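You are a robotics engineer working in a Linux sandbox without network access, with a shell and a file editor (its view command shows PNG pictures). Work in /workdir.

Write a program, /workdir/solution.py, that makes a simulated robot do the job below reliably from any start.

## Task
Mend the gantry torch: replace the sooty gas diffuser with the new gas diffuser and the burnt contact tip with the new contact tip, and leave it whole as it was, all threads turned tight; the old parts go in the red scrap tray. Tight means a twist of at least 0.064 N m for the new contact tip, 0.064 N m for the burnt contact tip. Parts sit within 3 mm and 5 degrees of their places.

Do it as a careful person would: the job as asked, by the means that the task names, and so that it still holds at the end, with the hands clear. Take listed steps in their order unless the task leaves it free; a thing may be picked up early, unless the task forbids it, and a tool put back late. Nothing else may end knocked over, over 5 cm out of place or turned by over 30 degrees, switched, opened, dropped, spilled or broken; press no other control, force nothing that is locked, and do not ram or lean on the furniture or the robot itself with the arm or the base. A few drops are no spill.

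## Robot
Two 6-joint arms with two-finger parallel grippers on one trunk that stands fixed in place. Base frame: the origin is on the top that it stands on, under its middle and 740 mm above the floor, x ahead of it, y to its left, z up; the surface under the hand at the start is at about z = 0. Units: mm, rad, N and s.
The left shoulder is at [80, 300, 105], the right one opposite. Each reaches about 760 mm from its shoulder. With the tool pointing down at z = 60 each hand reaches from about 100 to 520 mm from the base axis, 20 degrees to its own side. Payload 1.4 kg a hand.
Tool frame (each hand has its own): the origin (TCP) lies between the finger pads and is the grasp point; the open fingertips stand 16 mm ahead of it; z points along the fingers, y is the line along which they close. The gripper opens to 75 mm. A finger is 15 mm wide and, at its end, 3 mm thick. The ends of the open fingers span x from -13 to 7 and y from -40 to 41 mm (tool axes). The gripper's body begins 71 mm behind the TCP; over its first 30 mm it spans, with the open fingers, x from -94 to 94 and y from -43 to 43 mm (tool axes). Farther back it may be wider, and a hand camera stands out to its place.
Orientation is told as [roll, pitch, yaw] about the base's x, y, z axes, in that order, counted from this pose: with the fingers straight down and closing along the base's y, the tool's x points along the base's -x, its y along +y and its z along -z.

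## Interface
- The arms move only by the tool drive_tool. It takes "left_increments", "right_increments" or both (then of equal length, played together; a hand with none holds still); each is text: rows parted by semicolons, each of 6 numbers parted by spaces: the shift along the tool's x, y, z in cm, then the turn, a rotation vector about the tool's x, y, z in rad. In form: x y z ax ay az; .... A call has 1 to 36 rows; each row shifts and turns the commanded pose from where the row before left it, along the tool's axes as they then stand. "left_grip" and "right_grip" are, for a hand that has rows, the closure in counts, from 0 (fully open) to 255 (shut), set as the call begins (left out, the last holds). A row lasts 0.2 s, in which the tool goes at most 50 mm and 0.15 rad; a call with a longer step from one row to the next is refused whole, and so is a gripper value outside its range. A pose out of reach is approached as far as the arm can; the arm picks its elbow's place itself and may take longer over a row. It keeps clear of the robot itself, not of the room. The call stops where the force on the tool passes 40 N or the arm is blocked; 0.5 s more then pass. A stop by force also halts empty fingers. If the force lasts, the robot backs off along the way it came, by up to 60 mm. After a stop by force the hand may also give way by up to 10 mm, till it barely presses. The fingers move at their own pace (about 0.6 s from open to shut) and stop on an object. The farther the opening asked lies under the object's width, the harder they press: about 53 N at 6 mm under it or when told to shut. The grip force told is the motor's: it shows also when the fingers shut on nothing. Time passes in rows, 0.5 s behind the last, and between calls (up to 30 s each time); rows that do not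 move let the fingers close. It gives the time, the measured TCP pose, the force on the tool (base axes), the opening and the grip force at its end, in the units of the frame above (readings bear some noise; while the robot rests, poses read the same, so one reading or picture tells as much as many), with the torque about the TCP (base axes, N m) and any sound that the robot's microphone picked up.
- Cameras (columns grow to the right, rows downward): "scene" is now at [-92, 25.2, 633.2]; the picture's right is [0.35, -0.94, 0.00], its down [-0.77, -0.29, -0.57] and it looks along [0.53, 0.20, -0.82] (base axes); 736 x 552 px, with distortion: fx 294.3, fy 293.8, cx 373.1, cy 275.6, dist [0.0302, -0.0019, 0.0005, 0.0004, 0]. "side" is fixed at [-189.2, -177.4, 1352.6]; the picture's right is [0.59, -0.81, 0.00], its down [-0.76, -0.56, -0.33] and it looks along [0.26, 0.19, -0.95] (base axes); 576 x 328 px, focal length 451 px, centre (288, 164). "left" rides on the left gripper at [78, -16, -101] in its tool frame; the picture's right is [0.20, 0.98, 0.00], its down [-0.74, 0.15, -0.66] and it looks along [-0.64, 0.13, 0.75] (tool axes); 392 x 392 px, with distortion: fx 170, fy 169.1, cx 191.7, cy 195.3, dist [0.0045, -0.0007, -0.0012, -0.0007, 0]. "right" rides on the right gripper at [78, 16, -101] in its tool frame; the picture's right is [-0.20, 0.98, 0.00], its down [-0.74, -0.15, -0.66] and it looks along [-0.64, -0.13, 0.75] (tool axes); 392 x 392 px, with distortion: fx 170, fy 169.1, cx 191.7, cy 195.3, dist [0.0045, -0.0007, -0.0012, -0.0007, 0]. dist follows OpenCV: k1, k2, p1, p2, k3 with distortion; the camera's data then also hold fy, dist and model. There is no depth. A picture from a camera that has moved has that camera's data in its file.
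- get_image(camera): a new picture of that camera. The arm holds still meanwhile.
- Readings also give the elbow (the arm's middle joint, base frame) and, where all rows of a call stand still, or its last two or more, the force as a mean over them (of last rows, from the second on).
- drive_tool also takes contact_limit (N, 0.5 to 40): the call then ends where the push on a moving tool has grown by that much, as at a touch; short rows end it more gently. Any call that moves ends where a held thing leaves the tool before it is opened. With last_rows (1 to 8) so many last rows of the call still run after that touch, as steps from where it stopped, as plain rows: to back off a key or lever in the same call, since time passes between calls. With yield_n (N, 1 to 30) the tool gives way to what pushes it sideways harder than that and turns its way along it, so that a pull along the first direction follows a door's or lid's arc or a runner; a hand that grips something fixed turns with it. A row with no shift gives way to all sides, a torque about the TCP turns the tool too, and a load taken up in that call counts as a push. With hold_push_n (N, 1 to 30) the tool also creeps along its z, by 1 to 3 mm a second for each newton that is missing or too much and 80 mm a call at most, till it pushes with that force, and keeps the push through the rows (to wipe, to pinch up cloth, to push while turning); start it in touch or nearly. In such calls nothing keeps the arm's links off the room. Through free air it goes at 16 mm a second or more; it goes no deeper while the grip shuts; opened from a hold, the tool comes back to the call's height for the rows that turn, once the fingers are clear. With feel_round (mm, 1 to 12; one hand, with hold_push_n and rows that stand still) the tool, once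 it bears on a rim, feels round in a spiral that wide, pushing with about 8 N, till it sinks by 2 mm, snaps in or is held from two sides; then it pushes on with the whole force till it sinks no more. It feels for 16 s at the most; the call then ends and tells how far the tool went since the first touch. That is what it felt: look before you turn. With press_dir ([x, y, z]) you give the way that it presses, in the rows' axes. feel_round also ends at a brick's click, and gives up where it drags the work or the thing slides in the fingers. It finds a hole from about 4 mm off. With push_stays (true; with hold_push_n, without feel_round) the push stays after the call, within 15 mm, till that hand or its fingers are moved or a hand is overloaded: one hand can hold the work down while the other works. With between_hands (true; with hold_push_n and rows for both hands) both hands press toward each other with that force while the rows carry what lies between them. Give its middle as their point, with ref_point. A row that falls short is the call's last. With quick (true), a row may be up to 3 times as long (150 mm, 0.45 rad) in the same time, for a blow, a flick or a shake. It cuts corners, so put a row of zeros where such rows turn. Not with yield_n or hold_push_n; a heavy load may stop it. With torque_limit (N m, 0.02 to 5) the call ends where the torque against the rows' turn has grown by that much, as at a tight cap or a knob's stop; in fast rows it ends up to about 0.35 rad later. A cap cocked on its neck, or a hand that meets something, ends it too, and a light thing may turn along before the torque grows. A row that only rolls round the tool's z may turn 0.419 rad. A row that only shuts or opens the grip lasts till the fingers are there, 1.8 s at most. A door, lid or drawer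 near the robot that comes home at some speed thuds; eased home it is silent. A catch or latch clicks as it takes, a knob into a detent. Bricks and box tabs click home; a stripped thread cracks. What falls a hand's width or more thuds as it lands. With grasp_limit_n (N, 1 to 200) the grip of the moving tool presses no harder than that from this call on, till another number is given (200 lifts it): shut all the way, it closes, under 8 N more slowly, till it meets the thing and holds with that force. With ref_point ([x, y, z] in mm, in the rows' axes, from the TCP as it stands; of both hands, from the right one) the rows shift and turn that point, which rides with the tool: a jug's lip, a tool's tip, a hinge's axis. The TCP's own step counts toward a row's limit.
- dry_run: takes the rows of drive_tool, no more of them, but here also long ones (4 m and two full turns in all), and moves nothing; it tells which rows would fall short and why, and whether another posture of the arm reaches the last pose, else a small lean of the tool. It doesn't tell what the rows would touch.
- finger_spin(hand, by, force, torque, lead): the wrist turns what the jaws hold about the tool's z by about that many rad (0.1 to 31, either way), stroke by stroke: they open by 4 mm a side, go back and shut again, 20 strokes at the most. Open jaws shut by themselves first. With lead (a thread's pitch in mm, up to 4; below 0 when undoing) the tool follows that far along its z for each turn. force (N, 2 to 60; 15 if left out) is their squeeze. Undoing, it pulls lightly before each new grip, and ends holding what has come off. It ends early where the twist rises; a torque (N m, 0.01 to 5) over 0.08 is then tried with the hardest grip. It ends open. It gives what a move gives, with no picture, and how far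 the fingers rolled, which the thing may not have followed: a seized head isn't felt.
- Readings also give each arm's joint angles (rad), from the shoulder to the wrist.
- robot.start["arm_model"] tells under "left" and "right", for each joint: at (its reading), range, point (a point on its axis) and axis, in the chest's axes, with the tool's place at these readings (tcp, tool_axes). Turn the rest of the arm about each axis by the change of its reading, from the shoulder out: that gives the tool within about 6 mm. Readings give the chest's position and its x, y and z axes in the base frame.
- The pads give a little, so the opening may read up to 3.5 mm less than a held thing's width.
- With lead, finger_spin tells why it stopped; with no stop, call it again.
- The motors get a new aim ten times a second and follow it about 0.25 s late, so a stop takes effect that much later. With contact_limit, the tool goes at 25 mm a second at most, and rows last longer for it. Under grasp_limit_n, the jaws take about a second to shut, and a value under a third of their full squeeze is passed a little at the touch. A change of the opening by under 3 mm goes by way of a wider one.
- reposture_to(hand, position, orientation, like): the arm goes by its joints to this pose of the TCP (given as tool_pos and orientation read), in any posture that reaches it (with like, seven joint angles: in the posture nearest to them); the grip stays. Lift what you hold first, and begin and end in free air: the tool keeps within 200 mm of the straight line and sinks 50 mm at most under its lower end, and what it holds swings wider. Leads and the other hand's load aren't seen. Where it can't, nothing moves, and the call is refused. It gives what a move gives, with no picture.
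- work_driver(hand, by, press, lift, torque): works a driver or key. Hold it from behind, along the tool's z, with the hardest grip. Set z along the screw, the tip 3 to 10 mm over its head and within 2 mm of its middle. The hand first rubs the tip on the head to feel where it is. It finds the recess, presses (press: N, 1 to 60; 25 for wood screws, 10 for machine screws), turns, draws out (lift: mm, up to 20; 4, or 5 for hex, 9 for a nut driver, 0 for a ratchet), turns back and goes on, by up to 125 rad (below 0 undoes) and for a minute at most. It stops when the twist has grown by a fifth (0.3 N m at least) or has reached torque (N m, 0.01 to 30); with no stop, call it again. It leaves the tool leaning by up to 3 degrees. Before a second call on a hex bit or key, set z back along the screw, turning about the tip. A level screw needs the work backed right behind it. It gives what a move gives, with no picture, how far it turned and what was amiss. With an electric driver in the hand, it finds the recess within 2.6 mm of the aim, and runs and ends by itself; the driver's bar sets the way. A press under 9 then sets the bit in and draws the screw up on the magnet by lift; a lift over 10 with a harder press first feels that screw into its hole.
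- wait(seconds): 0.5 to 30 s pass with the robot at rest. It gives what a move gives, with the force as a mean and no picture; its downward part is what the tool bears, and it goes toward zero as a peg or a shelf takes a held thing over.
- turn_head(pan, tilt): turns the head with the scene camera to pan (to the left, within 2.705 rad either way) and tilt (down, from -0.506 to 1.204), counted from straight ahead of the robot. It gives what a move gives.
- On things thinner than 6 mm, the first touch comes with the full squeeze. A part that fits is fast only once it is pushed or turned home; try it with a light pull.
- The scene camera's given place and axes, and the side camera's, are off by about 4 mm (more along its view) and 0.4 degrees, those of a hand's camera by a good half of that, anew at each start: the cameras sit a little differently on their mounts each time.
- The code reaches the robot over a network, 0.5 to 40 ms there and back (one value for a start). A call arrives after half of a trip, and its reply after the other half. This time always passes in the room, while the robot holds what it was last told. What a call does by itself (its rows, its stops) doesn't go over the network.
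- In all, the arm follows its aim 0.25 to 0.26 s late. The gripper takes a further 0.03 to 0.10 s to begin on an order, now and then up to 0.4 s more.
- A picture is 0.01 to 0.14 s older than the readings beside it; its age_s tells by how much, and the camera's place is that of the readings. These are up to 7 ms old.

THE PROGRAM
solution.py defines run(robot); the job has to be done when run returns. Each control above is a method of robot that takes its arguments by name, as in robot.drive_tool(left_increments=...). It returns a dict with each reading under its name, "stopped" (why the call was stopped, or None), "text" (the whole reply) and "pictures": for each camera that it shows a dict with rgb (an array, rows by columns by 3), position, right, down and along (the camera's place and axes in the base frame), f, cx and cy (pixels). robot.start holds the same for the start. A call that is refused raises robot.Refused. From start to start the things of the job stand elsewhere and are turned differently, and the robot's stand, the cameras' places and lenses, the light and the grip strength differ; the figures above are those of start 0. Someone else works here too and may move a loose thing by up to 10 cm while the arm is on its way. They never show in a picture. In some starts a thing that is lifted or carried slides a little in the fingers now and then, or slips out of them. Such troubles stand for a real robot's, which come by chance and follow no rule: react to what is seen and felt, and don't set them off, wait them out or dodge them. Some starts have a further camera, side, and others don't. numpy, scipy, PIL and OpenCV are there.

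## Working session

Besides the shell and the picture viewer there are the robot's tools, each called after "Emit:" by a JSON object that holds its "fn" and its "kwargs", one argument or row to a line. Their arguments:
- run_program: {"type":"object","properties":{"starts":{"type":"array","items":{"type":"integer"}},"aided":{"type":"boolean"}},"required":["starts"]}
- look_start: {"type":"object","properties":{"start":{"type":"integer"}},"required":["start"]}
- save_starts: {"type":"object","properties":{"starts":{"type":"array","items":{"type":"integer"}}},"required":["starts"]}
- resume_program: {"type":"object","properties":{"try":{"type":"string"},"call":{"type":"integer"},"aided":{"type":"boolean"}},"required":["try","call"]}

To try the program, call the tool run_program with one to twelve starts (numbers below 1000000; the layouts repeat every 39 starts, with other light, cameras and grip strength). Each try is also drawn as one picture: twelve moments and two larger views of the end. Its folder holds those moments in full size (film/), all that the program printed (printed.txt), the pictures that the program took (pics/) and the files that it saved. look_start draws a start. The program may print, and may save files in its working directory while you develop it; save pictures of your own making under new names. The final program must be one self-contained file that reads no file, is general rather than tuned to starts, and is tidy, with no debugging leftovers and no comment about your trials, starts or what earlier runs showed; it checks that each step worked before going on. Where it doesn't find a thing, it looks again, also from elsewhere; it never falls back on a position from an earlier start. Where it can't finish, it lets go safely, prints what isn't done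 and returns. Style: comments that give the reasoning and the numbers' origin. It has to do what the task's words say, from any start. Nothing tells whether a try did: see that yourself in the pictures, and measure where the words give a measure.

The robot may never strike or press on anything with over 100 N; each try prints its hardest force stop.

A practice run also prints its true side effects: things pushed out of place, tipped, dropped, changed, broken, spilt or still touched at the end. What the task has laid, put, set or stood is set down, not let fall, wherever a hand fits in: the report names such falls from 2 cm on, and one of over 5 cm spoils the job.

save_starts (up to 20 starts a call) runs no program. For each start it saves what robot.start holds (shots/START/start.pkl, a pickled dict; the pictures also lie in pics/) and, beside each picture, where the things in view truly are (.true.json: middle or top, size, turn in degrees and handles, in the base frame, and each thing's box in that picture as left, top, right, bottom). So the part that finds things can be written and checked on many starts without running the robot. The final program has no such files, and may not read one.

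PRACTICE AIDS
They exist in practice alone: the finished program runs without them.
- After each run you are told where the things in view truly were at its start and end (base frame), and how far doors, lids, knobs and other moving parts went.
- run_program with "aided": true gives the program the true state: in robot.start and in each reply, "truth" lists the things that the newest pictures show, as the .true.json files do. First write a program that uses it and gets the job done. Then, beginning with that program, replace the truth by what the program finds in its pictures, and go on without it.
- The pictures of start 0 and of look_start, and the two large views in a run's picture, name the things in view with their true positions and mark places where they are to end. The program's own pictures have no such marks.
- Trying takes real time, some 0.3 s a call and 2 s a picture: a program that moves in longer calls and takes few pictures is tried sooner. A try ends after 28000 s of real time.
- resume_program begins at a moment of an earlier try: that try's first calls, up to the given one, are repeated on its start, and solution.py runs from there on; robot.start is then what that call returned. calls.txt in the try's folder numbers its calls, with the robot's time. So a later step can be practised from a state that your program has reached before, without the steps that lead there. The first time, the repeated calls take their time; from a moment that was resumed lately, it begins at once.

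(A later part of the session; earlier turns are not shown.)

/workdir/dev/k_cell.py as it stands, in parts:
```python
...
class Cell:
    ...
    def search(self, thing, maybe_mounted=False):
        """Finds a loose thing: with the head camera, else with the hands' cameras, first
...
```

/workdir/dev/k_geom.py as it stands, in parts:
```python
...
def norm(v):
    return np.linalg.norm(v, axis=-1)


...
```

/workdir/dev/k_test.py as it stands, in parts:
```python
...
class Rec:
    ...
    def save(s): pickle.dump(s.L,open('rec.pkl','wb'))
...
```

Emit:
{"fn": "run_program", "kwargs": {
  "starts": [30,2,7,12],
  "aided": true
}}

```text
start 30: the program ran to its end; ended at 113 s after 57 calls; force stops 0; side effects: tn nozzle is still touched; picture: runs/034_start30/film.png
truly, at the start (base frame, mm): new gas diffuser middle [196.0, -216.0, 10.0], turned 108.0 degrees; new contact tip middle [241.0, -206.0, 23.0], turned -5.0 degrees; long copper nozzle middle [280.0, -140.0, 103.0], turned -90.0 degrees; scrap top [270.0, 160.0, 4.0], turned -90.0 degrees; leaflet middle [504.0, -181.0, 133.0], turned -72.0 degrees; red scrap tray middle [270.0, 160.0, 16.0], turned -90.0 degrees
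truly, at the end (base frame, mm): new gas diffuser middle [196.0, -216.0, 10.0], turned 108.0 degrees; new contact tip middle [241.0, -206.0, 23.0], turned -5.0 degrees; long copper nozzle middle [280.0, -140.0, 196.0], turned -89.0 degrees; sooty gas diffuser middle [280.0, -140.0, 89.0], turned -87.0 degrees; burnt contact tip middle [280.0, -140.0, 117.0], turned -90.0 degrees; scrap top [270.0, 160.0, 4.0], turned -90.0 degrees; leaflet middle [504.0, -181.0, 133.0], turned -72.0 degrees; red scrap tray middle [270.0, 160.0, 16.0], turned -90.0 degrees
r [ -2.2  -2.8 124. ] h59 l0.28 o27.5
grip d [0. 0. 0.] turn [0. 0. 0.] F [-0.3  1.2  1.7]  noz [  0.   0. 103.] 0 diff None
10 d [-0.  -0.9 -0.1] turn [0.3 0.6 0. ] F [-1.6  1.1 -9.6]  noz [  0.   0. 103.] 1 diff None
20 d [-0.7 -1.3 17.2] turn [-0.1  0.7  0.5] F [ 0.3  0.7 -1.5] pop noz [  0.   0. 120.] 1 diff None
30 d [-1.3 -0.1 27.3] turn [-0.   0.7  0.6] F [-0.5  0.7 -1.3]  noz [ -0.9  -0.5 130. ] 1 diff [ 0.  0. 89.]
40 d [-2.5  0.2 37.3] turn [0.  0.6 0.1] F [-1.1  0.5 -3.2]  noz [ -1.9   1.2 140. ] 1 diff [ 0.  0. 89.]
55 d [-1.  -1.4 51.8] turn [-0.   0.9  0.6] F [ 1.3  1.1 -1.2]  noz [ -0.9  -0.5 155. ] 1 diff [ 0.  0. 89.]
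70 d [-0.2 -1.2 66.6] turn [0.  0.8 0.5] F [-1.5  0.8 -3.4]  noz [  0.   0. 170.] 1 diff [ 0.  0. 89.]
97 d [-0.  -1.6 93.7] turn [-0.1  0.7  0.5] F [-0.6  0.4 -3.2]  noz [  0.   0. 196.] 1 diff [ 0.  0. 89.]

start 2: the program ran to its end; ended at 166 s after 76 calls; force stops 0; side effects: tn nozzle is still touched; picture: runs/034_start2/film.png
truly, at the start (base frame, mm): new gas diffuser middle [110.0, -150.0, 10.0], turned 92.0 degrees; new contact tip middle [316.0, -35.0, 31.0], turned 5.0 degrees; long copper nozzle middle [280.0, -40.0, 103.0], turned -90.0 degrees; scrap top [270.0, 260.0, 4.0], turned -90.0 degrees; red scrap tray middle [270.0, 260.0, 16.0], turned -90.0 degrees; leaflet middle [491.0, 82.0, 133.0], turned -96.0 degrees
truly, at the end (base frame, mm): new gas diffuser middle [110.0, -150.0, 10.0], turned 92.0 degrees; new contact tip middle [316.0, -35.0, 31.0], turned 5.0 degrees; long copper nozzle middle [278.0, -40.0, 199.0], turned -90.0 degrees; sooty gas diffuser middle [280.0, -40.0, 89.0], turned -92.0 degrees; burnt contact tip middle [280.0, -40.0, 117.0], turned -90.0 degrees; scrap top [270.0, 260.0, 4.0], turned -90.0 degrees; red scrap tray middle [270.0, 260.0, 16.0], turned -90.0 degrees; leaflet middle [491.0, 82.0, 133.0], turned -96.0 degrees
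r [ -2.3  -4.1 122.5] h60 l0.42 o27.9
grip d [0. 0. 0.] turn [0. 0. 0.] F [-1.2  0.1 -1.1]  noz [  0.   0. 103.] 0 diff None
10 d [ 0.6 -0.3 -0.1] turn [ 0.3  1.2 -0. ] F [ 0.9 -0.7 -7. ]  noz [  0.   0. 103.] 1 diff None
20 d [-1.6 -0.7 12.2] turn [ 0.4  1.7 -0.1] F [-0.2  0.2 -3.2] pop noz [ -1.4   0.4 115. ] 2 diff None
30 d [-1.4  1.2 24.6] turn [0.6 1.6 0. ] F [ 2.1 -0.5 -0.3]  noz [ -1.    1.7 128. ] 2 diff [ 0.  0. 89.]
40 d [-1.7  0.2 35.1] turn [0.5 1.2 0. ] F [ 0.4 -0.5 -2.6]  noz [ -1.4   0.4 138. ] 2 diff [ 0.  0. 89.]
55 d [-2.1  0.6 53.7] turn [0.4 0.7 0.1] F [-1.4  0.1 -3.7]  noz [ -1.9   1.2 156. ] 3 diff [ 0.  0. 89.]
70 d [-0.6  1.3 67.7] turn [ 0.4  0.7 -0.1] F [ 0.2  0.5 -1.8]  noz [ -0.5   0.9 170. ] 3 diff [ 0.  0. 89.]
97 d [-1.2  1.1 96.3] turn [0.5 0.7 0.1] F [ 0.6 -0.3 -0.3]  noz [ -1.    1.7 199. ] 3 diff [ 0.  0. 89.]

start 7: the program ran to its end; ended at 121 s after 60 calls; force stops 0; side effects: tn nozzle is still touched; picture: runs/034_start7/film.png
truly, at the start (base frame, mm): new gas diffuser middle [307.0, -144.0, 10.0], turned 17.0 degrees; new contact tip middle [205.0, -191.0, 23.0], turned -125.0 degrees; long copper nozzle middle [280.0, -40.0, 103.0], turned -90.0 degrees; burnt contact tip middle [280.0, -40.0, 117.0], turned -90.0 degrees; scrap top [270.0, 260.0, 4.0], turned -90.0 degrees; red scrap tray middle [270.0, 260.0, 16.0], turned -90.0 degrees; leaflet middle [515.0, -33.0, 133.0], turned -89.0 degrees
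truly, at the end (base frame, mm): new gas diffuser middle [307.0, -144.0, 10.0], turned 17.0 degrees; new contact tip middle [205.0, -191.0, 23.0], turned -125.0 degrees; long copper nozzle middle [279.0, -42.0, 198.0], turned -90.0 degrees; sooty gas diffuser middle [280.0, -40.0, 89.0], turned -90.0 degrees; burnt contact tip middle [280.0, -40.0, 117.0], turned -90.0 degrees; scrap top [270.0, 260.0, 4.0], turned -90.0 degrees; red scrap tray middle [270.0, 260.0, 16.0], turned -90.0 degrees; leaflet middle [515.0, -33.0, 133.0], turned -89.0 degrees
r [ -2.5  -2.7 123.8] h59 l0.42 o27.4
grip d [0. 0. 0.] turn [0. 0. 0.] F [-0.  -0.1 -0.1]  noz [  0.   0. 103.] 0 diff None
10 d [ 0.2 -0.  -0.5] turn [0.3 1.1 0.1] F [-0.6  0.4 -7.3]  noz [  0.   0. 103.] 1 diff None
20 d [-2.1  0.3  2.5] turn [0.2 1.7 0.4] F [ -2.3  -0.4 -13.5]  noz [ -1.4   0.4 106. ] 2 diff None
30 d [-2.   0.3 28.7] turn [0.2 0.8 0.1] F [ 0.2 -0.1 -1.9] pop noz [ -1.4   0.4 132. ] 3 diff [ 0.  0. 89.]
40 d [-2.5  0.4 37.3] turn [0.2 1.  0.2] F [-0.9  0.5 -1.9]  noz [ -2.2  -0.1 141. ] 3 diff [ 0.  0. 89.]
55 d [-3.  -0.2 52.8] turn [0.3 1.2 0.1] F [ 0.6 -0.5 -1.7]  noz [ -2.7   0.7 156. ] 3 diff [ 0.  0. 89.]
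70 d [-2.3  0.4 67.8] turn [0.2 1.  0.3] F [-0.7  0.6 -1.8]  noz [ -2.2  -0.1 171. ] 3 diff [ 0.  0. 89.]
97 d [-1.7 -0.2 95.7] turn [0.2 0.9 0.3] F [ 0.2 -1.6 -1.2]  noz [ -2.2  -0.1 198. ] 3 diff [ 0.  0. 89.]

start 12: the program ran to its end; ended at 254 s after 112 calls; force stops 0; side effects: tn nozzle is still touched; picture: runs/034_start12/film.png
truly, at the start (base frame, mm): new gas diffuser middle [91.0, -148.0, 10.0], turned 175.0 degrees; new contact tip middle [176.0, -408.0, 23.0], turned 4.0 degrees; long copper nozzle middle [230.0, -140.0, 103.0], turned -90.0 degrees; scrap top [220.0, 160.0, 4.0], turned -90.0 degrees; leaflet middle [459.0, -160.0, 133.0], turned -85.0 degrees; red scrap tray middle [220.0, 160.0, 16.0], turned -90.0 degrees
truly, at the end (base frame, mm): new gas diffuser middle [91.0, -148.0, 10.0], turned 175.0 degrees; new contact tip middle [176.0, -408.0, 23.0], turned 4.0 degrees; long copper nozzle middle [231.0, -143.0, 197.0], turned -91.0 degrees; sooty gas diffuser middle [230.0, -140.0, 89.0], turned -88.0 degrees; burnt contact tip middle [230.0, -140.0, 117.0], turned -90.0 degrees; scrap top [220.0, 160.0, 4.0], turned -90.0 degrees; leaflet middle [459.0, -160.0, 133.0], turned -85.0 degrees; red scrap tray middle [220.0, 160.0, 16.0], turned -90.0 degrees
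r [ -2.3  -1.7 124.9] h45 l0.28 o26.8
grip d [0. 0. 0.] turn [0. 0. 0.] F [-0.6  0.   0.5]  noz [  0.   0. 103.] 0 diff None
10 d [ 0.3 -0.2  0.2] turn [ 0.5  0.4 -0.4] F [-1.1 -0.6 -8.5]  noz [  0.   0. 103.] 1 diff None
20 d [ 0.4 -0.7 16. ] turn [ 0.3  0.2 -0.8] F [-0.5 -1.5 -3.2] pop noz [  0.7  -0.7 119. ] 0 diff None
30 d [-1.1 -1.  28.3] turn [ 0.3  0.1 -0.9] F [-0.6  0.6 -2.4]  noz [ -0.7  -0.7 131. ] 0 diff [ 0.  0. 89.]
40 d [-1.4 -0.6 37.6] turn [ 0.3  0.5 -0.7] F [-0.7 -0.6 -0.6]  noz [ -1.4   0.  141. ] 1 diff [ 0.  0. 89.]
55 d [-0.2 -1.6 51.9] turn [ 0.2  0.4 -1. ] F [-1.2  0.2 -3.2]  noz [  0.   0. 155.] 0 diff [ 0.  0. 89.]
70 d [-1.  -0.4 67.1] turn [ 0.1  0.7 -0.7] F [ 0.4 -0.2 -2.1]  noz [ -1.4   0.  170. ] 1 diff [ 0.  0. 89.]
97 d [-1.6 -3.2 94.7] turn [ 0.2  0.6 -1.1] F [-0.5 -0.9 -2.4]  noz [ -1.5  -2.8 197. ] 1 diff [ 0.  0. 89.]
```

```bash
cd /workdir && grep -h "sees \(burnt\|sooty\)" runs/02[4-8]_start*/log.txt | grep -v " NO " | python3 -c "
import sys,re,numpy as np
n=0;bad=[]
for l in sys.stdin:
    m=re.search(r'err \[(.*?)\]',l);n+=1
    if not m: bad.append(l);continue
    e=np.array(m.group(1).split(),float)
    if np.linalg.norm(e[:2])>15:bad.append(l)
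print(n,len(bad));print(''.join(bad[:30]))"; grep -h "sees \(burnt\|sooty\)" runs/02[4-8]_start*/log.txt | grep -c " NO "; cat runs/029_start23/printed.txt; ls runs/029_start23/film
```

```text
153 0

34
Trouble in the step 'put the nozzle back on': the left hand does not get to its place
The torch is mended.
00_0s.png
01_56s.png
02_105s.png
03_146s.png
04_242s.png
05_376s.png
06_532s.png
07_682s.png
08_844s.png
09_985s.png
10_1214s.png
11_1413s.png
```

View /workdir/runs/029_start23/film.png

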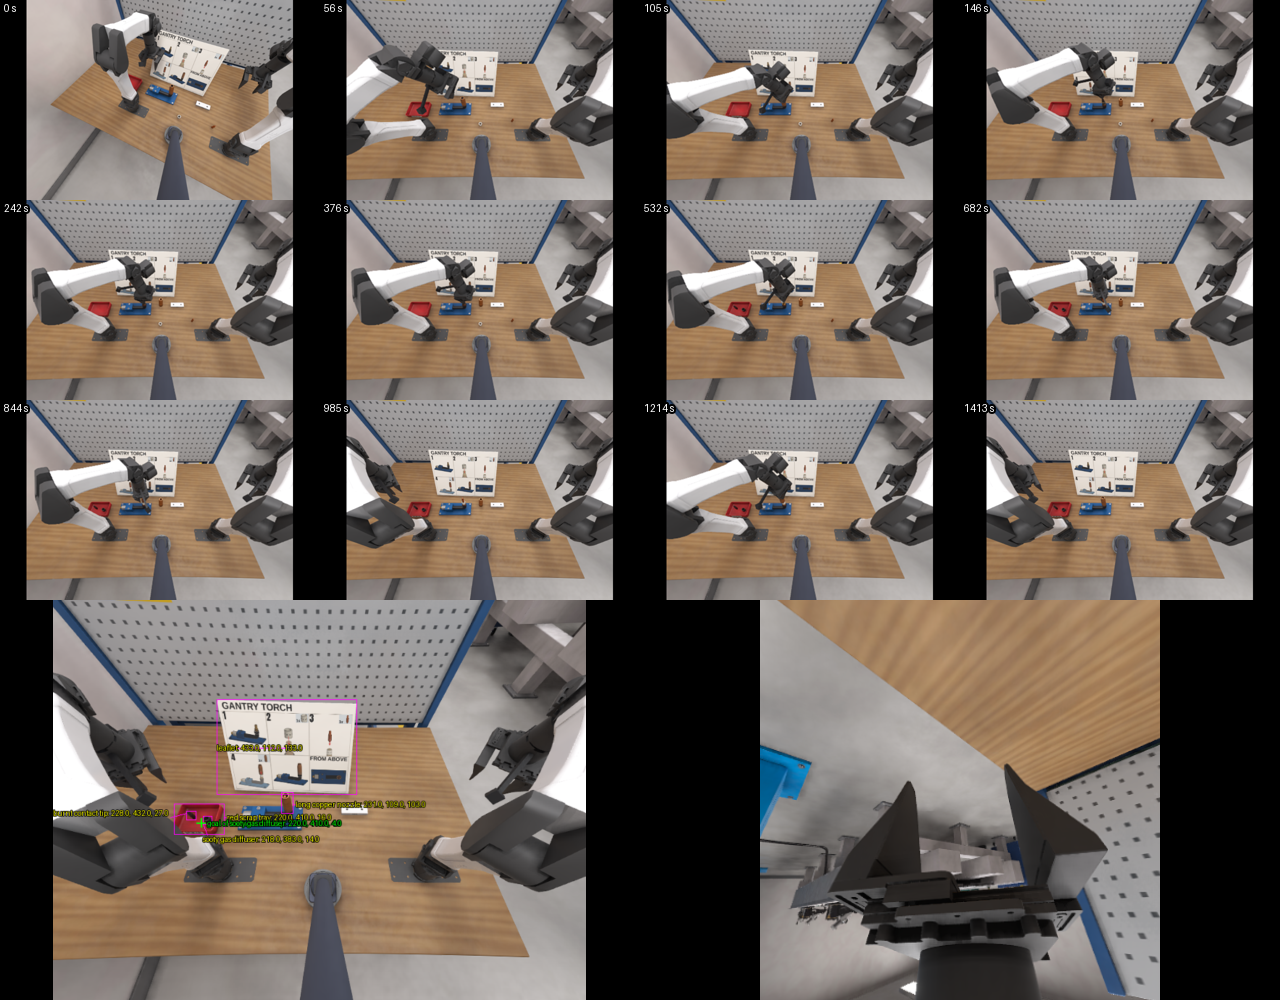

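```bash
cd /workdir && awk '$2>980' runs/029_start23/calls.txt | awk '{printf "%s:%s:%s ",$1,int($2),substr($4,1,3)}'; echo; ls runs/029_start23/pics | grep png | tail -22 | tr '\n' ' '; python3 -c "
from PIL import Image,ImageDraw
import glob
fs=[f for f in sorted(glob.glob('runs/029_start23/pics/*left.png'))][-12:]
W=Image.new('RGB',(392*4,392*3))
for i,f in enumerate(fs):
    im=Image.open(f).convert('RGB');ImageDraw.Draw(im).text((5,5),f[-12:],fill='yellow');W.paste(im,((i%4)*392,(i//4)*392))
W.save('pics/s.png')"
```

```text
442:985:dri 443:985:get 444:991:dri 445:991:dry 446:997:dri 447:997:get 448:1000:dri 449:1000:get 450:1003:dri 451:1004:dri 452:1006:dri 453:1008:dri 454:1011:dri 455:1012:dry 456:1016:dri 457:1016:get 458:1019:dri 459:1019:get 460:1021:dri 461:1022:dri 462:1024:dri 463:1025:dri 464:1027:dri 465:1029:dri 466:1031:dri 467:1032:dri 468:1034:dri 469:1035:dri 470:1037:dri 471:1039:dri 472:1041:dri 473:1042:dri 474:1044:dri 475:1045:dri 476:1047:dri 477:1049:dri 478:1051:dri 479:1052:dri 480:1054:dri 481:1055:dri 482:1057:dri 483:1059:dri 484:1061:dri 485:1062:dri 486:1064:dri 487:1065:dri 488:1067:dri 489:1069:dri 490:1071:dri 491:1072:dri 492:1074:dri 493:1075:dri 494:1078:dri 495:1079:dri 496:1082:dri 497:1082:get 498:1085:dri 499:1085:get 500:1086:dri 501:1088:dri 502:1090:dri 503:1092:dri 504:1093:dri 505:1095:dri 506:1096:dri 507:1098:dri 508:1099:dri 509:1101:dri 510:1103:dri 511:1105:dri 512:1106:dri 513:1108:dri 514:1109:dri 515:1111:dri 516:1113:dri 517:1114:dri 518:1116:dri 519:1117:dri 520:1119:dri 521:1121:dri 522:1123:dri 523:1124:dri 524:1126:dri 525:1127:dri 526:1129:dri 527:1131:dri 528:1133:dri 529:1134:dri 530:1136:dri 531:1138:dri 532:1139:dri 533:1141:dri 534:1142:dri 535:1144:dri 536:1146:dri 537:1148:dri 538:1149:dri 539:1151:dri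 540:1152:dri 541:1154:dri 542:1155:dri 543:1157:dri 544:1158:dri 545:1161:dri 546:1162:dri 547:1165:dri 548:1165:get 549:1168:dri 550:1168:get 551:1169:dri 552:1171:dri 553:1172:dri 554:1174:dri 555:1176:dri 556:1178:dri 557:1179:dri 558:1181:dri 559:1182:dri 560:1184:dri 561:1185:dri 562:1187:dri 563:1188:dri 564:1191:dri 565:1193:dri 566:1194:dri 567:1196:dri 568:1197:dri 569:1199:dri 570:1201:dri 571:1203:dri 572:1204:dri 573:1206:dri 574:1207:dri 575:1209:dri 576:1210:dri 577:1212:dri 578:1213:dri 579:1215:dri 580:1216:dri 581:1219:dri 582:1221:dri 583:1222:dri 584:1224:dri 585:1225:dri 586:1227:dri 587:1228:dri 588:1230:dri 589:1231:dri 590:1233:dri 591:1234:dri 592:1236:dri 593:1238:dri 594:1240:dri 595:1241:dri 596:1243:dri 597:1244:dri 598:1246:dri 599:1248:dri 600:1249:dri 601:1251:dri 602:1252:dri 603:1254:wai 604:1256:dri 605:1257:dry 606:1263:dri 607:1264:dry 608:1271:dri 609:1271:get 610:1274:dri 611:1276:dri 612:1278:dri 613:1279:dri 614:1282:dri 615:1282:dry 616:1289:dri 617:1289:get 618:1295:dri 619:1295:dry 620:1302:dri 621:1302:get 622:1305:dri 623:1305:get 624:1308:dri 625:1309:dri 626:1312:dri 627:1315:dri 628:1315:dry 629:1319:dri 630:1319:get 631:1322:dri 632:1322:get 633:1323:dri 634:1326:dri 635:1327:dri 636:1329:dri 637:1330:dri 638:1332:dri 639:1333:dri 640:1335:dri 641:1336:dri 642:1338:dri 643:1340:dri 644:1342:dri 645:1343:dri 646:1345:dri 647:1346:dri 648:1349:dri 649:1351:dri 650:1352:dri 651:1354:dri 652:1355:dri 653:1357:dri 654:1360:dri 655:1361:dri 656:1362:dri 657:1365:dri 658:1365:dry 659:1371:dri 660:1373:dri 661:1374:dry 662:1380:dri 663:1380:get 664:1383:dri 665:1385:dri 666:1386:dri 667:1388:dri 668:1389:dri 669:1392:dri 670:1394:dri 671:1396:dri 672:1398:dri 673:1401:dri 674:1403:dri 675:1404:dri 676:1406:dri 677:1406:get 678:1407:dry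 679:1413:dri 
362_left.png 390_left.png 433_left.png 482_left.png 490_left.png 493_scene.png 497_left.png 499_left.png 507_left.png 509_left.png 548_left.png 550_left.png 601_left.png 603_left.png 663_left.png 672_scene.png 676_left.png 678_left.png 685_left.png 687_left.png 719_left.png 733_left.png 
```

View /workdir/pics/s.png

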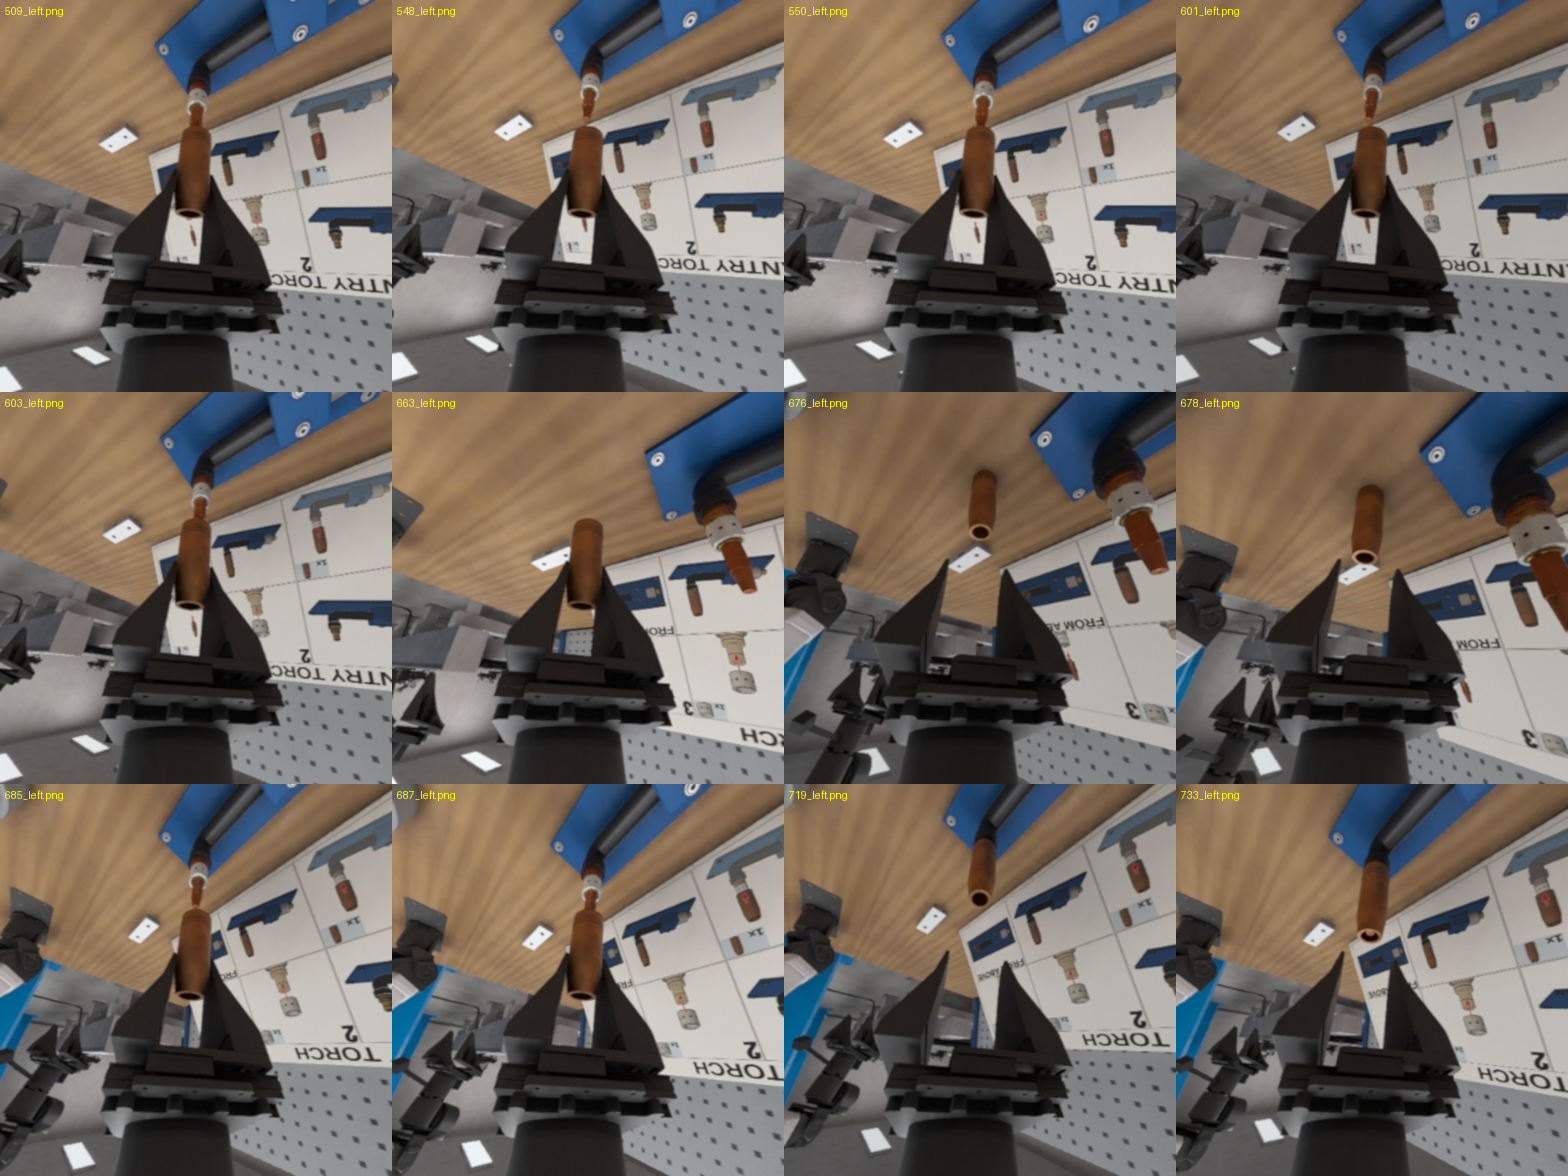

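```bash
cd /workdir && cat > solution.py <<'EOF'
import numpy as np
def run(robot):
    s = robot.start
    print(s["time"], s["left_tool_pos"], s["left_orientation"], s["left_ft_force"], s["left_grip_width"])
    for c in ("left","scene"):
        r = robot.get_image(camera=c)
        print(c, [t for t in r.get("truth") if "new" in t["name"] or "nozz" in t["name"]])
EOF
```

```text
(no output)
```

Emit:
{"fn": "resume_program", "kwargs": {
  "try": "029_start23",
  "call": 468,
  "aided": true
}}

```text
start 23: the program ran to its end; ended at 1036 s after 2 calls; force stops 0; side effects: tn nozzle is still touched; picture: runs/035_start23/film.png
truly, at the start (base frame, mm): new gas diffuser middle [120.0, 7.0, 10.0], turned 32.0 degrees; new contact tip middle [142.0, -194.0, 23.0], turned 112.0 degrees; long copper nozzle middle [230.0, 110.0, 103.0], turned -90.0 degrees; scrap top [220.0, 410.0, 4.0], turned -90.0 degrees; red scrap tray middle [220.0, 410.0, 16.0], turned -90.0 degrees; leaflet middle [433.0, 112.0, 133.0], turned -92.0 degrees
truly, at the end (base frame, mm): new gas diffuser middle [230.0, 110.0, 89.0], turned 63.0 degrees; long copper nozzle middle [229.0, 113.0, 140.0], turned -92.0 degrees; sooty gas diffuser middle [218.0, 383.0, 14.0], turned 15.0 degrees; burnt contact tip middle [230.0, 433.0, 27.0], turned 37.0 degrees; scrap top [220.0, 410.0, 4.0], turned -90.0 degrees; leaflet middle [433.0, 112.0, 133.0], turned -92.0 degrees; red scrap tray middle [220.0, 410.0, 16.0], turned -90.0 degrees
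1035.9 [233.4, 122.9, 155.6] [-0.007, -0.37, -0.752] [0.3, -0.9, -0.2] 26.7
left [{'name': 'new gas diffuser', 'centre': [230.0, 110.0, 89.0], 'size': [20.0, 20.0, 20.0], 'yaw': 63.0, 'tilt': 0, 'foot_top_z': [79.0, 99.0]}, {'name': 'new contact tip', 'centre': [230.0, 110.0, 117.0], 'size': [13.0, 11.0, 45.0], 'yaw': 108.0, 'tilt': 0, 'foot_top_z': [94.0, 139.0]}, {'name': 'long copper nozzle', 'centre': [229.0, 113.0, 140.0], 'size': [28.0, 28.0, 76.0], 'yaw': -92.0, 'tilt': 0, 'foot_top_z': [102.0, 179.0]}]
scene [{'name': 'new gas diffuser', 'centre': [230.0, 110.0, 89.0], 'size': [20.0, 20.0, 20.0], 'yaw': 63.0, 'tilt': 0, 'foot_top_z': [79.0, 99.0]}, {'name': 'long copper nozzle', 'centre': [229.0, 113.0, 140.0], 'size': [28.0, 28.0, 76.0], 'yaw': -92.0, 'tilt': 0, 'foot_top_z': [102.0, 179.0]}]
```

```bash
cd /workdir/dev && cat sm.py | head -40; python3 sm.py 027 028 2>&1 | cut -c1-200 | head -70
```

```text
# sm.py run : short summary of each start of a run
import sys,glob,re,pickle,numpy as np
np.set_printoptions(precision=1,suppress=True,linewidth=200)
for r in sys.argv[1:]:
  for d in sorted(glob.glob('/workdir/runs/%03d_start*'%int(r))):
    T=open(d+'/log.txt').read().replace('np.float64','');L=pickle.load(open(d+'/rec.pkl','rb'))
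    def sec(a,b):
        m=re.search(a+' ========(.*?)(%s ========|\Z)'%b,T,re.S);return m.group(1) if m else ''
    def tr(s):return len(set(re.findall(r'^ *(\d+) +\d+ foot_height',s,re.M)))
    heard=re.findall(r"heard: ([^']*)'",T)
    t=L[-1]['truth'];nz=t.get('long copper nozzle')
    print(d[-11:],'tries',tr(sec('fit_diffuser','fit_tip')),tr(sec('fit_tip','fit_nozzle')),tr(sec('fit_nozzle','xxx')),heard,re.findall(r'tighten (.*)',T),re.findall(r'fit_nozzle \[(.*)\]',T)[-1:] and re.findall(r'fit_nozzle \[(.*)\]',T)[-1].split()[2],nz and nz[1:],re.findall('TROUBLE (.*)',T),'oor',T.count('oor:'),'dry',T.count('dry:'),'settle',T.count('settle'))
/workdir/dev/sm.py:8: SyntaxWarning: invalid escape sequence '\Z'
  m=re.search(a+' ========(.*?)(%s ========|\Z)'%b,T,re.S);return m.group(1) if m else ''
/027_start2 tries 2 3 4 ['pop', 'snap'] ['[(0.02), (0.19)] friction 0.03'] 1.9 (-90.0, 2) [] oor 0 dry 0 settle 1
/027_start3 tries 0 0 0 [] [] [] (-90.0, 0) ['the new gas diffuser is not to be found', 'the new gas diffuser is not to be found', 'the new gas diffuser is not to be found', 'the new gas diffuser is n
027_start35 tries 2 0 0 ['pop'] [] [] (-90.0, 0) ['no good grip on the new contact tip is found', 'no good grip on the new contact tip is found', 'no good grip on the new contact tip is found', 'no go
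/027_start6 tries 2 1 4 ['pop', 'snap'] ['[0.16, 0.09, -0.01, 0.22] friction 0.03'] 1.1 (-87.0, 2) ['the nozzle lies otherwise than it seemed'] oor 0 dry 0 settle 2
/027_start7 tries 2 1 2 ['pop', 'snap'] ['[(-0.05), (0.16), (0.19)] friction 0.03'] 0.8 (-90.0, 1) [] oor 0 dry 0 settle 0
/027_start9 tries 3 1 2 ['pop', 'snap'] ['[(0.05), (0.03), (0.19)] friction 0.04'] -1.5 (-91.0, 0) [] oor 0 dry 0 settle 0
028_start10 tries 4 1 2 ['pop', 'snap'] ['[0.07, 0.19] friction 0.03'] 2.4 (-90.0, 2) [] oor 0 dry 0 settle 3
028_start13 tries 2 1 4 ['pop', 'snap'] ['[0.1, 0.01, 0.24] friction 0.03'] 2.5 (-90.0, 2) [] oor 0 dry 0 settle 1
028_start14 tries 2 1 2 ['pop', 'snap'] ['[0.09, -0.01, 0.11, 0.14, 0.12, 0.02, 0.12, 0.19] friction 0.03'] 1.6 (-91.0, 1) [] oor 0 dry 0 settle 0
028_start15 tries 2 1 4 ['pop', 'snap'] ['[0.21] friction 0.03'] 0.2 (-90.0, 0) ['the new gas diffuser lies otherwise than it seemed'] oor 0 dry 0 settle 2
028_start16 tries 2 2 2 ['pop', 'snap'] ['[-0.05, 0.01, 0.15, 0.09, -0.02, -0.01, 0.2] friction 0.03'] 0. (-90.0, 0) [] oor 0 dry 7 settle 0
028_start17 tries 3 1 2 ['pop', 'snap'] ['[0.24] friction 0.03'] 0.4 (-91.0, 0) [] oor 0 dry 0 settle 1
/028_start3 tries 2 1 4 ['pop', 'snap'] ['[0.26] friction 0.03'] 1.3 (-94.0, 2) [] oor 0 dry 0 settle 0
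028_start35 tries 2 1 4 ['pop', 'snap'] ['[0.07, 0.08, 0.07, 0.18] friction 0.03'] 2.5 (-89.0, 2) [] oor 0 dry 0 settle 1
```

```bash
cd /workdir/runs; for d in 028_start13 028_start15 028_start3 028_start35 027_start2 027_start6 028_start10 028_start14 028_start16; do echo == $d; sed -n '/fit_nozzle ====/,$p' $d/log.txt | grep "measure_load\|foot_height\|load err" | uniq | cut -c1-130; done
```

```text
== 028_start13
 415  933 sight_torch #41 True r [ -3.8  -9.5 223.4] h44 l0.42 o27.0 sd0.2 load err [1.3 0.2 0.3]
 415  933 measure_load [ 0.6 -0.2 -1.1 -0.1 -0.1  0. ] 96 -> err [ 1.8  0.5 -0.9]
 417  936 sight_torch #42 True r [ -5.3  -5.  199.2] h45 l0.39 o27.0 sd0.2 load err [ 1.7  1.  -1.2]
 432  961 foot_height [ 0.1 -1.2 98.1] F[0.2 0.3 2.8]
 432  961 foot_height [-0.8 -1.9 98.8] F[0.2 0.3 2.8]
 437  969 foot_height [-0.7 -2.  98.9] F[ 0.5 -0.3  2.6]
 437  969 foot_height [-0.8 -2.1 99. ] F[ 0.5 -0.3  2.6]
 441  976 foot_height [ 0.8  0.7 92.4] F[-0.1  1.  -0.7]
 442  979 foot_height [ 0.3 -0.1 73.7] F[ 0.6  0.2 -1.4]
== 028_start15
 414  941 sight_torch #43 True r [  2.4   3.3 219.1] h45 l0.30 o26.8 sd0.2 load err [-0.2 -0.2 -0.5]
 414  941 measure_load [ 0.3 -0.2  0.2 -0.1 -0.1 -0. ] 93 -> err [ 0.1 -0.2 -0.3]
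 416  944 sight_torch #44 True r [ -2.4  -3.6 198.4] h45 l0.26 o26.8 sd0.2 load err [ 0.7  0.3 -0.1]
 430  966 foot_height [-0.7 -1.2 99.6] F[-0.7 -0.1  0.9]
 430  966 foot_height [-0.3 -0.9 99.1] F[-0.7 -0.1  0.9]
 435  975 foot_height [-0.7 -1.3 98.8] F[-0.6  0.   1.6]
 435  975 foot_height [-0.9 -1.4 99. ] F[-0.6  0.   1.6]
 446  992 foot_height [ 1.9  0.4 89.3] F[-0.7 -0.2 -3. ]
 447  995 foot_height [ 1.7  0.  75.7] F[-0.8 -0.9 -0.5]
== 028_start3
 395  901 sight_torch #41 True r [ -1.8  -4.8 219.4] h59 l0.42 o27.5 sd0.2 load err [0.6 0.  0.4]
 395  901 measure_load [ 1.3  0.1 -0.3  0.3 -0.3  0. ] 94 -> err [1.3 1.  0.1]
 397  903 sight_torch #42 True r [ -4.5  -6.8 199.6] h59 l0.40 o27.5 sd0.2 load err [ 1.2  0.7 -0.7]
 406  919 foot_height [-0.6 -1.2 98.6] F[-1.2 -1.   1.4]
 406  919 foot_height [-0.9 -1.6 98.9] F[-1.2 -1.   1.4]
 412  929 foot_height [-1.7 -1.  99. ] F[ 0.2 -1.2  2. ]
 412  929 foot_height [-1.7 -1.1 99. ] F[ 0.2 -1.2  2. ]
 420  942 foot_height [ 0.8  0.8 90.4] F[-1.2  0.3 -2.2]
 421  944 foot_height [ 1.3 -0.1 75.9] F[-1.6  0.  -1.1]
== 028_start35
 427  964 sight_torch #44 True r [ -9.1  -2.7 220.4] h45 l0.27 o27.0 sd0.2 load err [ 0.3 -0.1 -0.3]
 427  964 measure_load [ 0.5 -0.2  0.2 -0.1 -0.1 -0. ] 91 -> err [ 0.7  0.1 -0.1]
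 429  966 sight_torch #45 True r [ -7.3  -6.  199.3] h45 l0.25 o27.0 sd0.2 load err [ 1.3  0.6 -0.2]
 439  984 foot_height [-1.5 -1.3 99.2] F[-1.3 -0.9  3.7]
 439  984 foot_height [-1.4 -1.2 99. ] F[-1.3 -0.9  3.7]
 450 1002 foot_height [-1.  -1.7 99. ] F[-1.1 -0.5  3.3]
 457 1014 foot_height [ 0.4  0.8 89.6] F[ 1.9  0.9 -0.8]
 458 1016 foot_height [ 1.2  0.1 75.2] F[ 0.  -0.3  2.2]
== 027_start2
 431  992 sight_torch #46 True r [ -2.8  -6.3 217. ] h60 l0.41 o28.0 sd0.2 load err [ 0.2 -0.3 -0.5]
 431  992 measure_load [ 1.5 -0.2  0.4  0.1 -0.2  0. ] 103 -> err [ 1.   0.7 -0.1]
 433  994 sight_torch #47 True r [ -3.9  -4.9 201. ] h60 l0.40 o28.0 sd0.2 load err [ 1.6  0.3 -0.1]
 438 1004 foot_height [-1.1 -1.1 99. ] F[-0.4 -0.1  2.2]
 443 1012 foot_height [-0.2 -1.4 98.8] F[-0.6 -1.3  2.2]
 443 1012 foot_height [-0.4 -1.6 99. ] F[-0.6 -1.3  2.2]
 447 1019 foot_height [ 0.4  0.3 91. ] F[ 0.4  0.7 -1.5]
 448 1022 foot_height [ 1.5  0.2 74.1] F[0.5 2.7 0.2]
== 027_start6
 405  930 sight_torch #42 True r [ -5.1  -1.  214. ] h15 l0.39 o26.9 sd0.2 load err [-0.   0.5 -0.9]
 405  930 measure_load [ 1.6 -0.5 -0.1 -0.2 -0.3 -0. ] 104 -> err [ 1.4  0.6 -1. ]
 407  933 sight_torch #43 True r [ -5.4  -2.  198.8] h15 l0.40 o26.9 sd0.2 load err [ 2.3 -0.3 -0.2]
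 419  953 foot_height [-0.5 -0.8 98.8] F[-2.2 -0.6  3.5]
 419  953 foot_height [-0.7 -0.9 99. ] F[-2.2 -0.6  3.5]
 429  969 foot_height [-1.1 -0.8 98.8] F[-1.  -0.9  3.6]
 429  969 foot_height [-1.4 -0.8 99. ] F[-1.  -0.9  3.6]
 433  977 foot_height [ 1.2 -0.6 89.6] F[ 0.  -0.1 -1.3]
 434  979 foot_height [ 1.6  0.  75.6] F[0.  0.8 2. ]
== 028_start10
 526 1097 sight_torch #44 True r [ -3.5  -7.  217.3] h59 l0.40 o27.6 sd0.2 load err [ 0.3 -0.8  0.6]
 526 1097 measure_load [ 1.3  0.1 -0.   0.3 -0.3 -0. ] 104 -> err [1.  0.1 0.5]
 528 1099 sight_torch #45 True r [ -4.9  -7.1 199.5] h59 l0.40 o27.6 sd0.2 load err [ 0.6  0.9 -0.3]
 538 1116 foot_height [-0.2  0.2 89.1] F[ 1.2  0.1 -1.6]
 539 1119 foot_height [ 1.1  0.4 75.8] F[1.3 0.6 1.3]
== 028_start14
 442  982 sight_torch #41 True r [  0.8  -1.4 214.9] h60 l0.25 o27.6 sd0.2 load err [1.  0.4 0.2]
 442  982 measure_load [ 0.3  0.1  0.1  0.1 -0.1 -0. ] 90 -> err [1.  0.6 0.3]
 444  984 sight_torch #42 True r [ -1.9  -1.6 199.6] h60 l0.26 o27.6 sd0.2 load err [0.3 0.7 0. ]
 452  998 foot_height [ 0.6  1.1 90.9] F[-0.2  0.2 -2.3]
 453 1000 foot_height [ 0.7  0.3 76.1] F[-1.7 -1.2 -2.3]
== 028_start16
 420  930 sight_torch #40 True r [ -5.8  -3.  217.7] h59 l0.26 o27.5 sd0.2 load err [-0.5  0.2 -0.3]
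 420  930 measure_load [ 0.5 -0.2  0.2  0.  -0.2  0. ] 95 -> err [-0.1  0.5 -0. ]
 422  932 sight_torch #41 True r [ -4.5  -3.6 198.6] h60 l0.25 o27.5 sd0.2 load err [ 0.1  0.7 -0.2]
 430  946 foot_height [-1.3  0.6 91.7] F[ 0.9  0.5 -2. ]
 431  948 foot_height [-0.3  1.2 75.8] F[ 0.5 -0.4  0.6]
```

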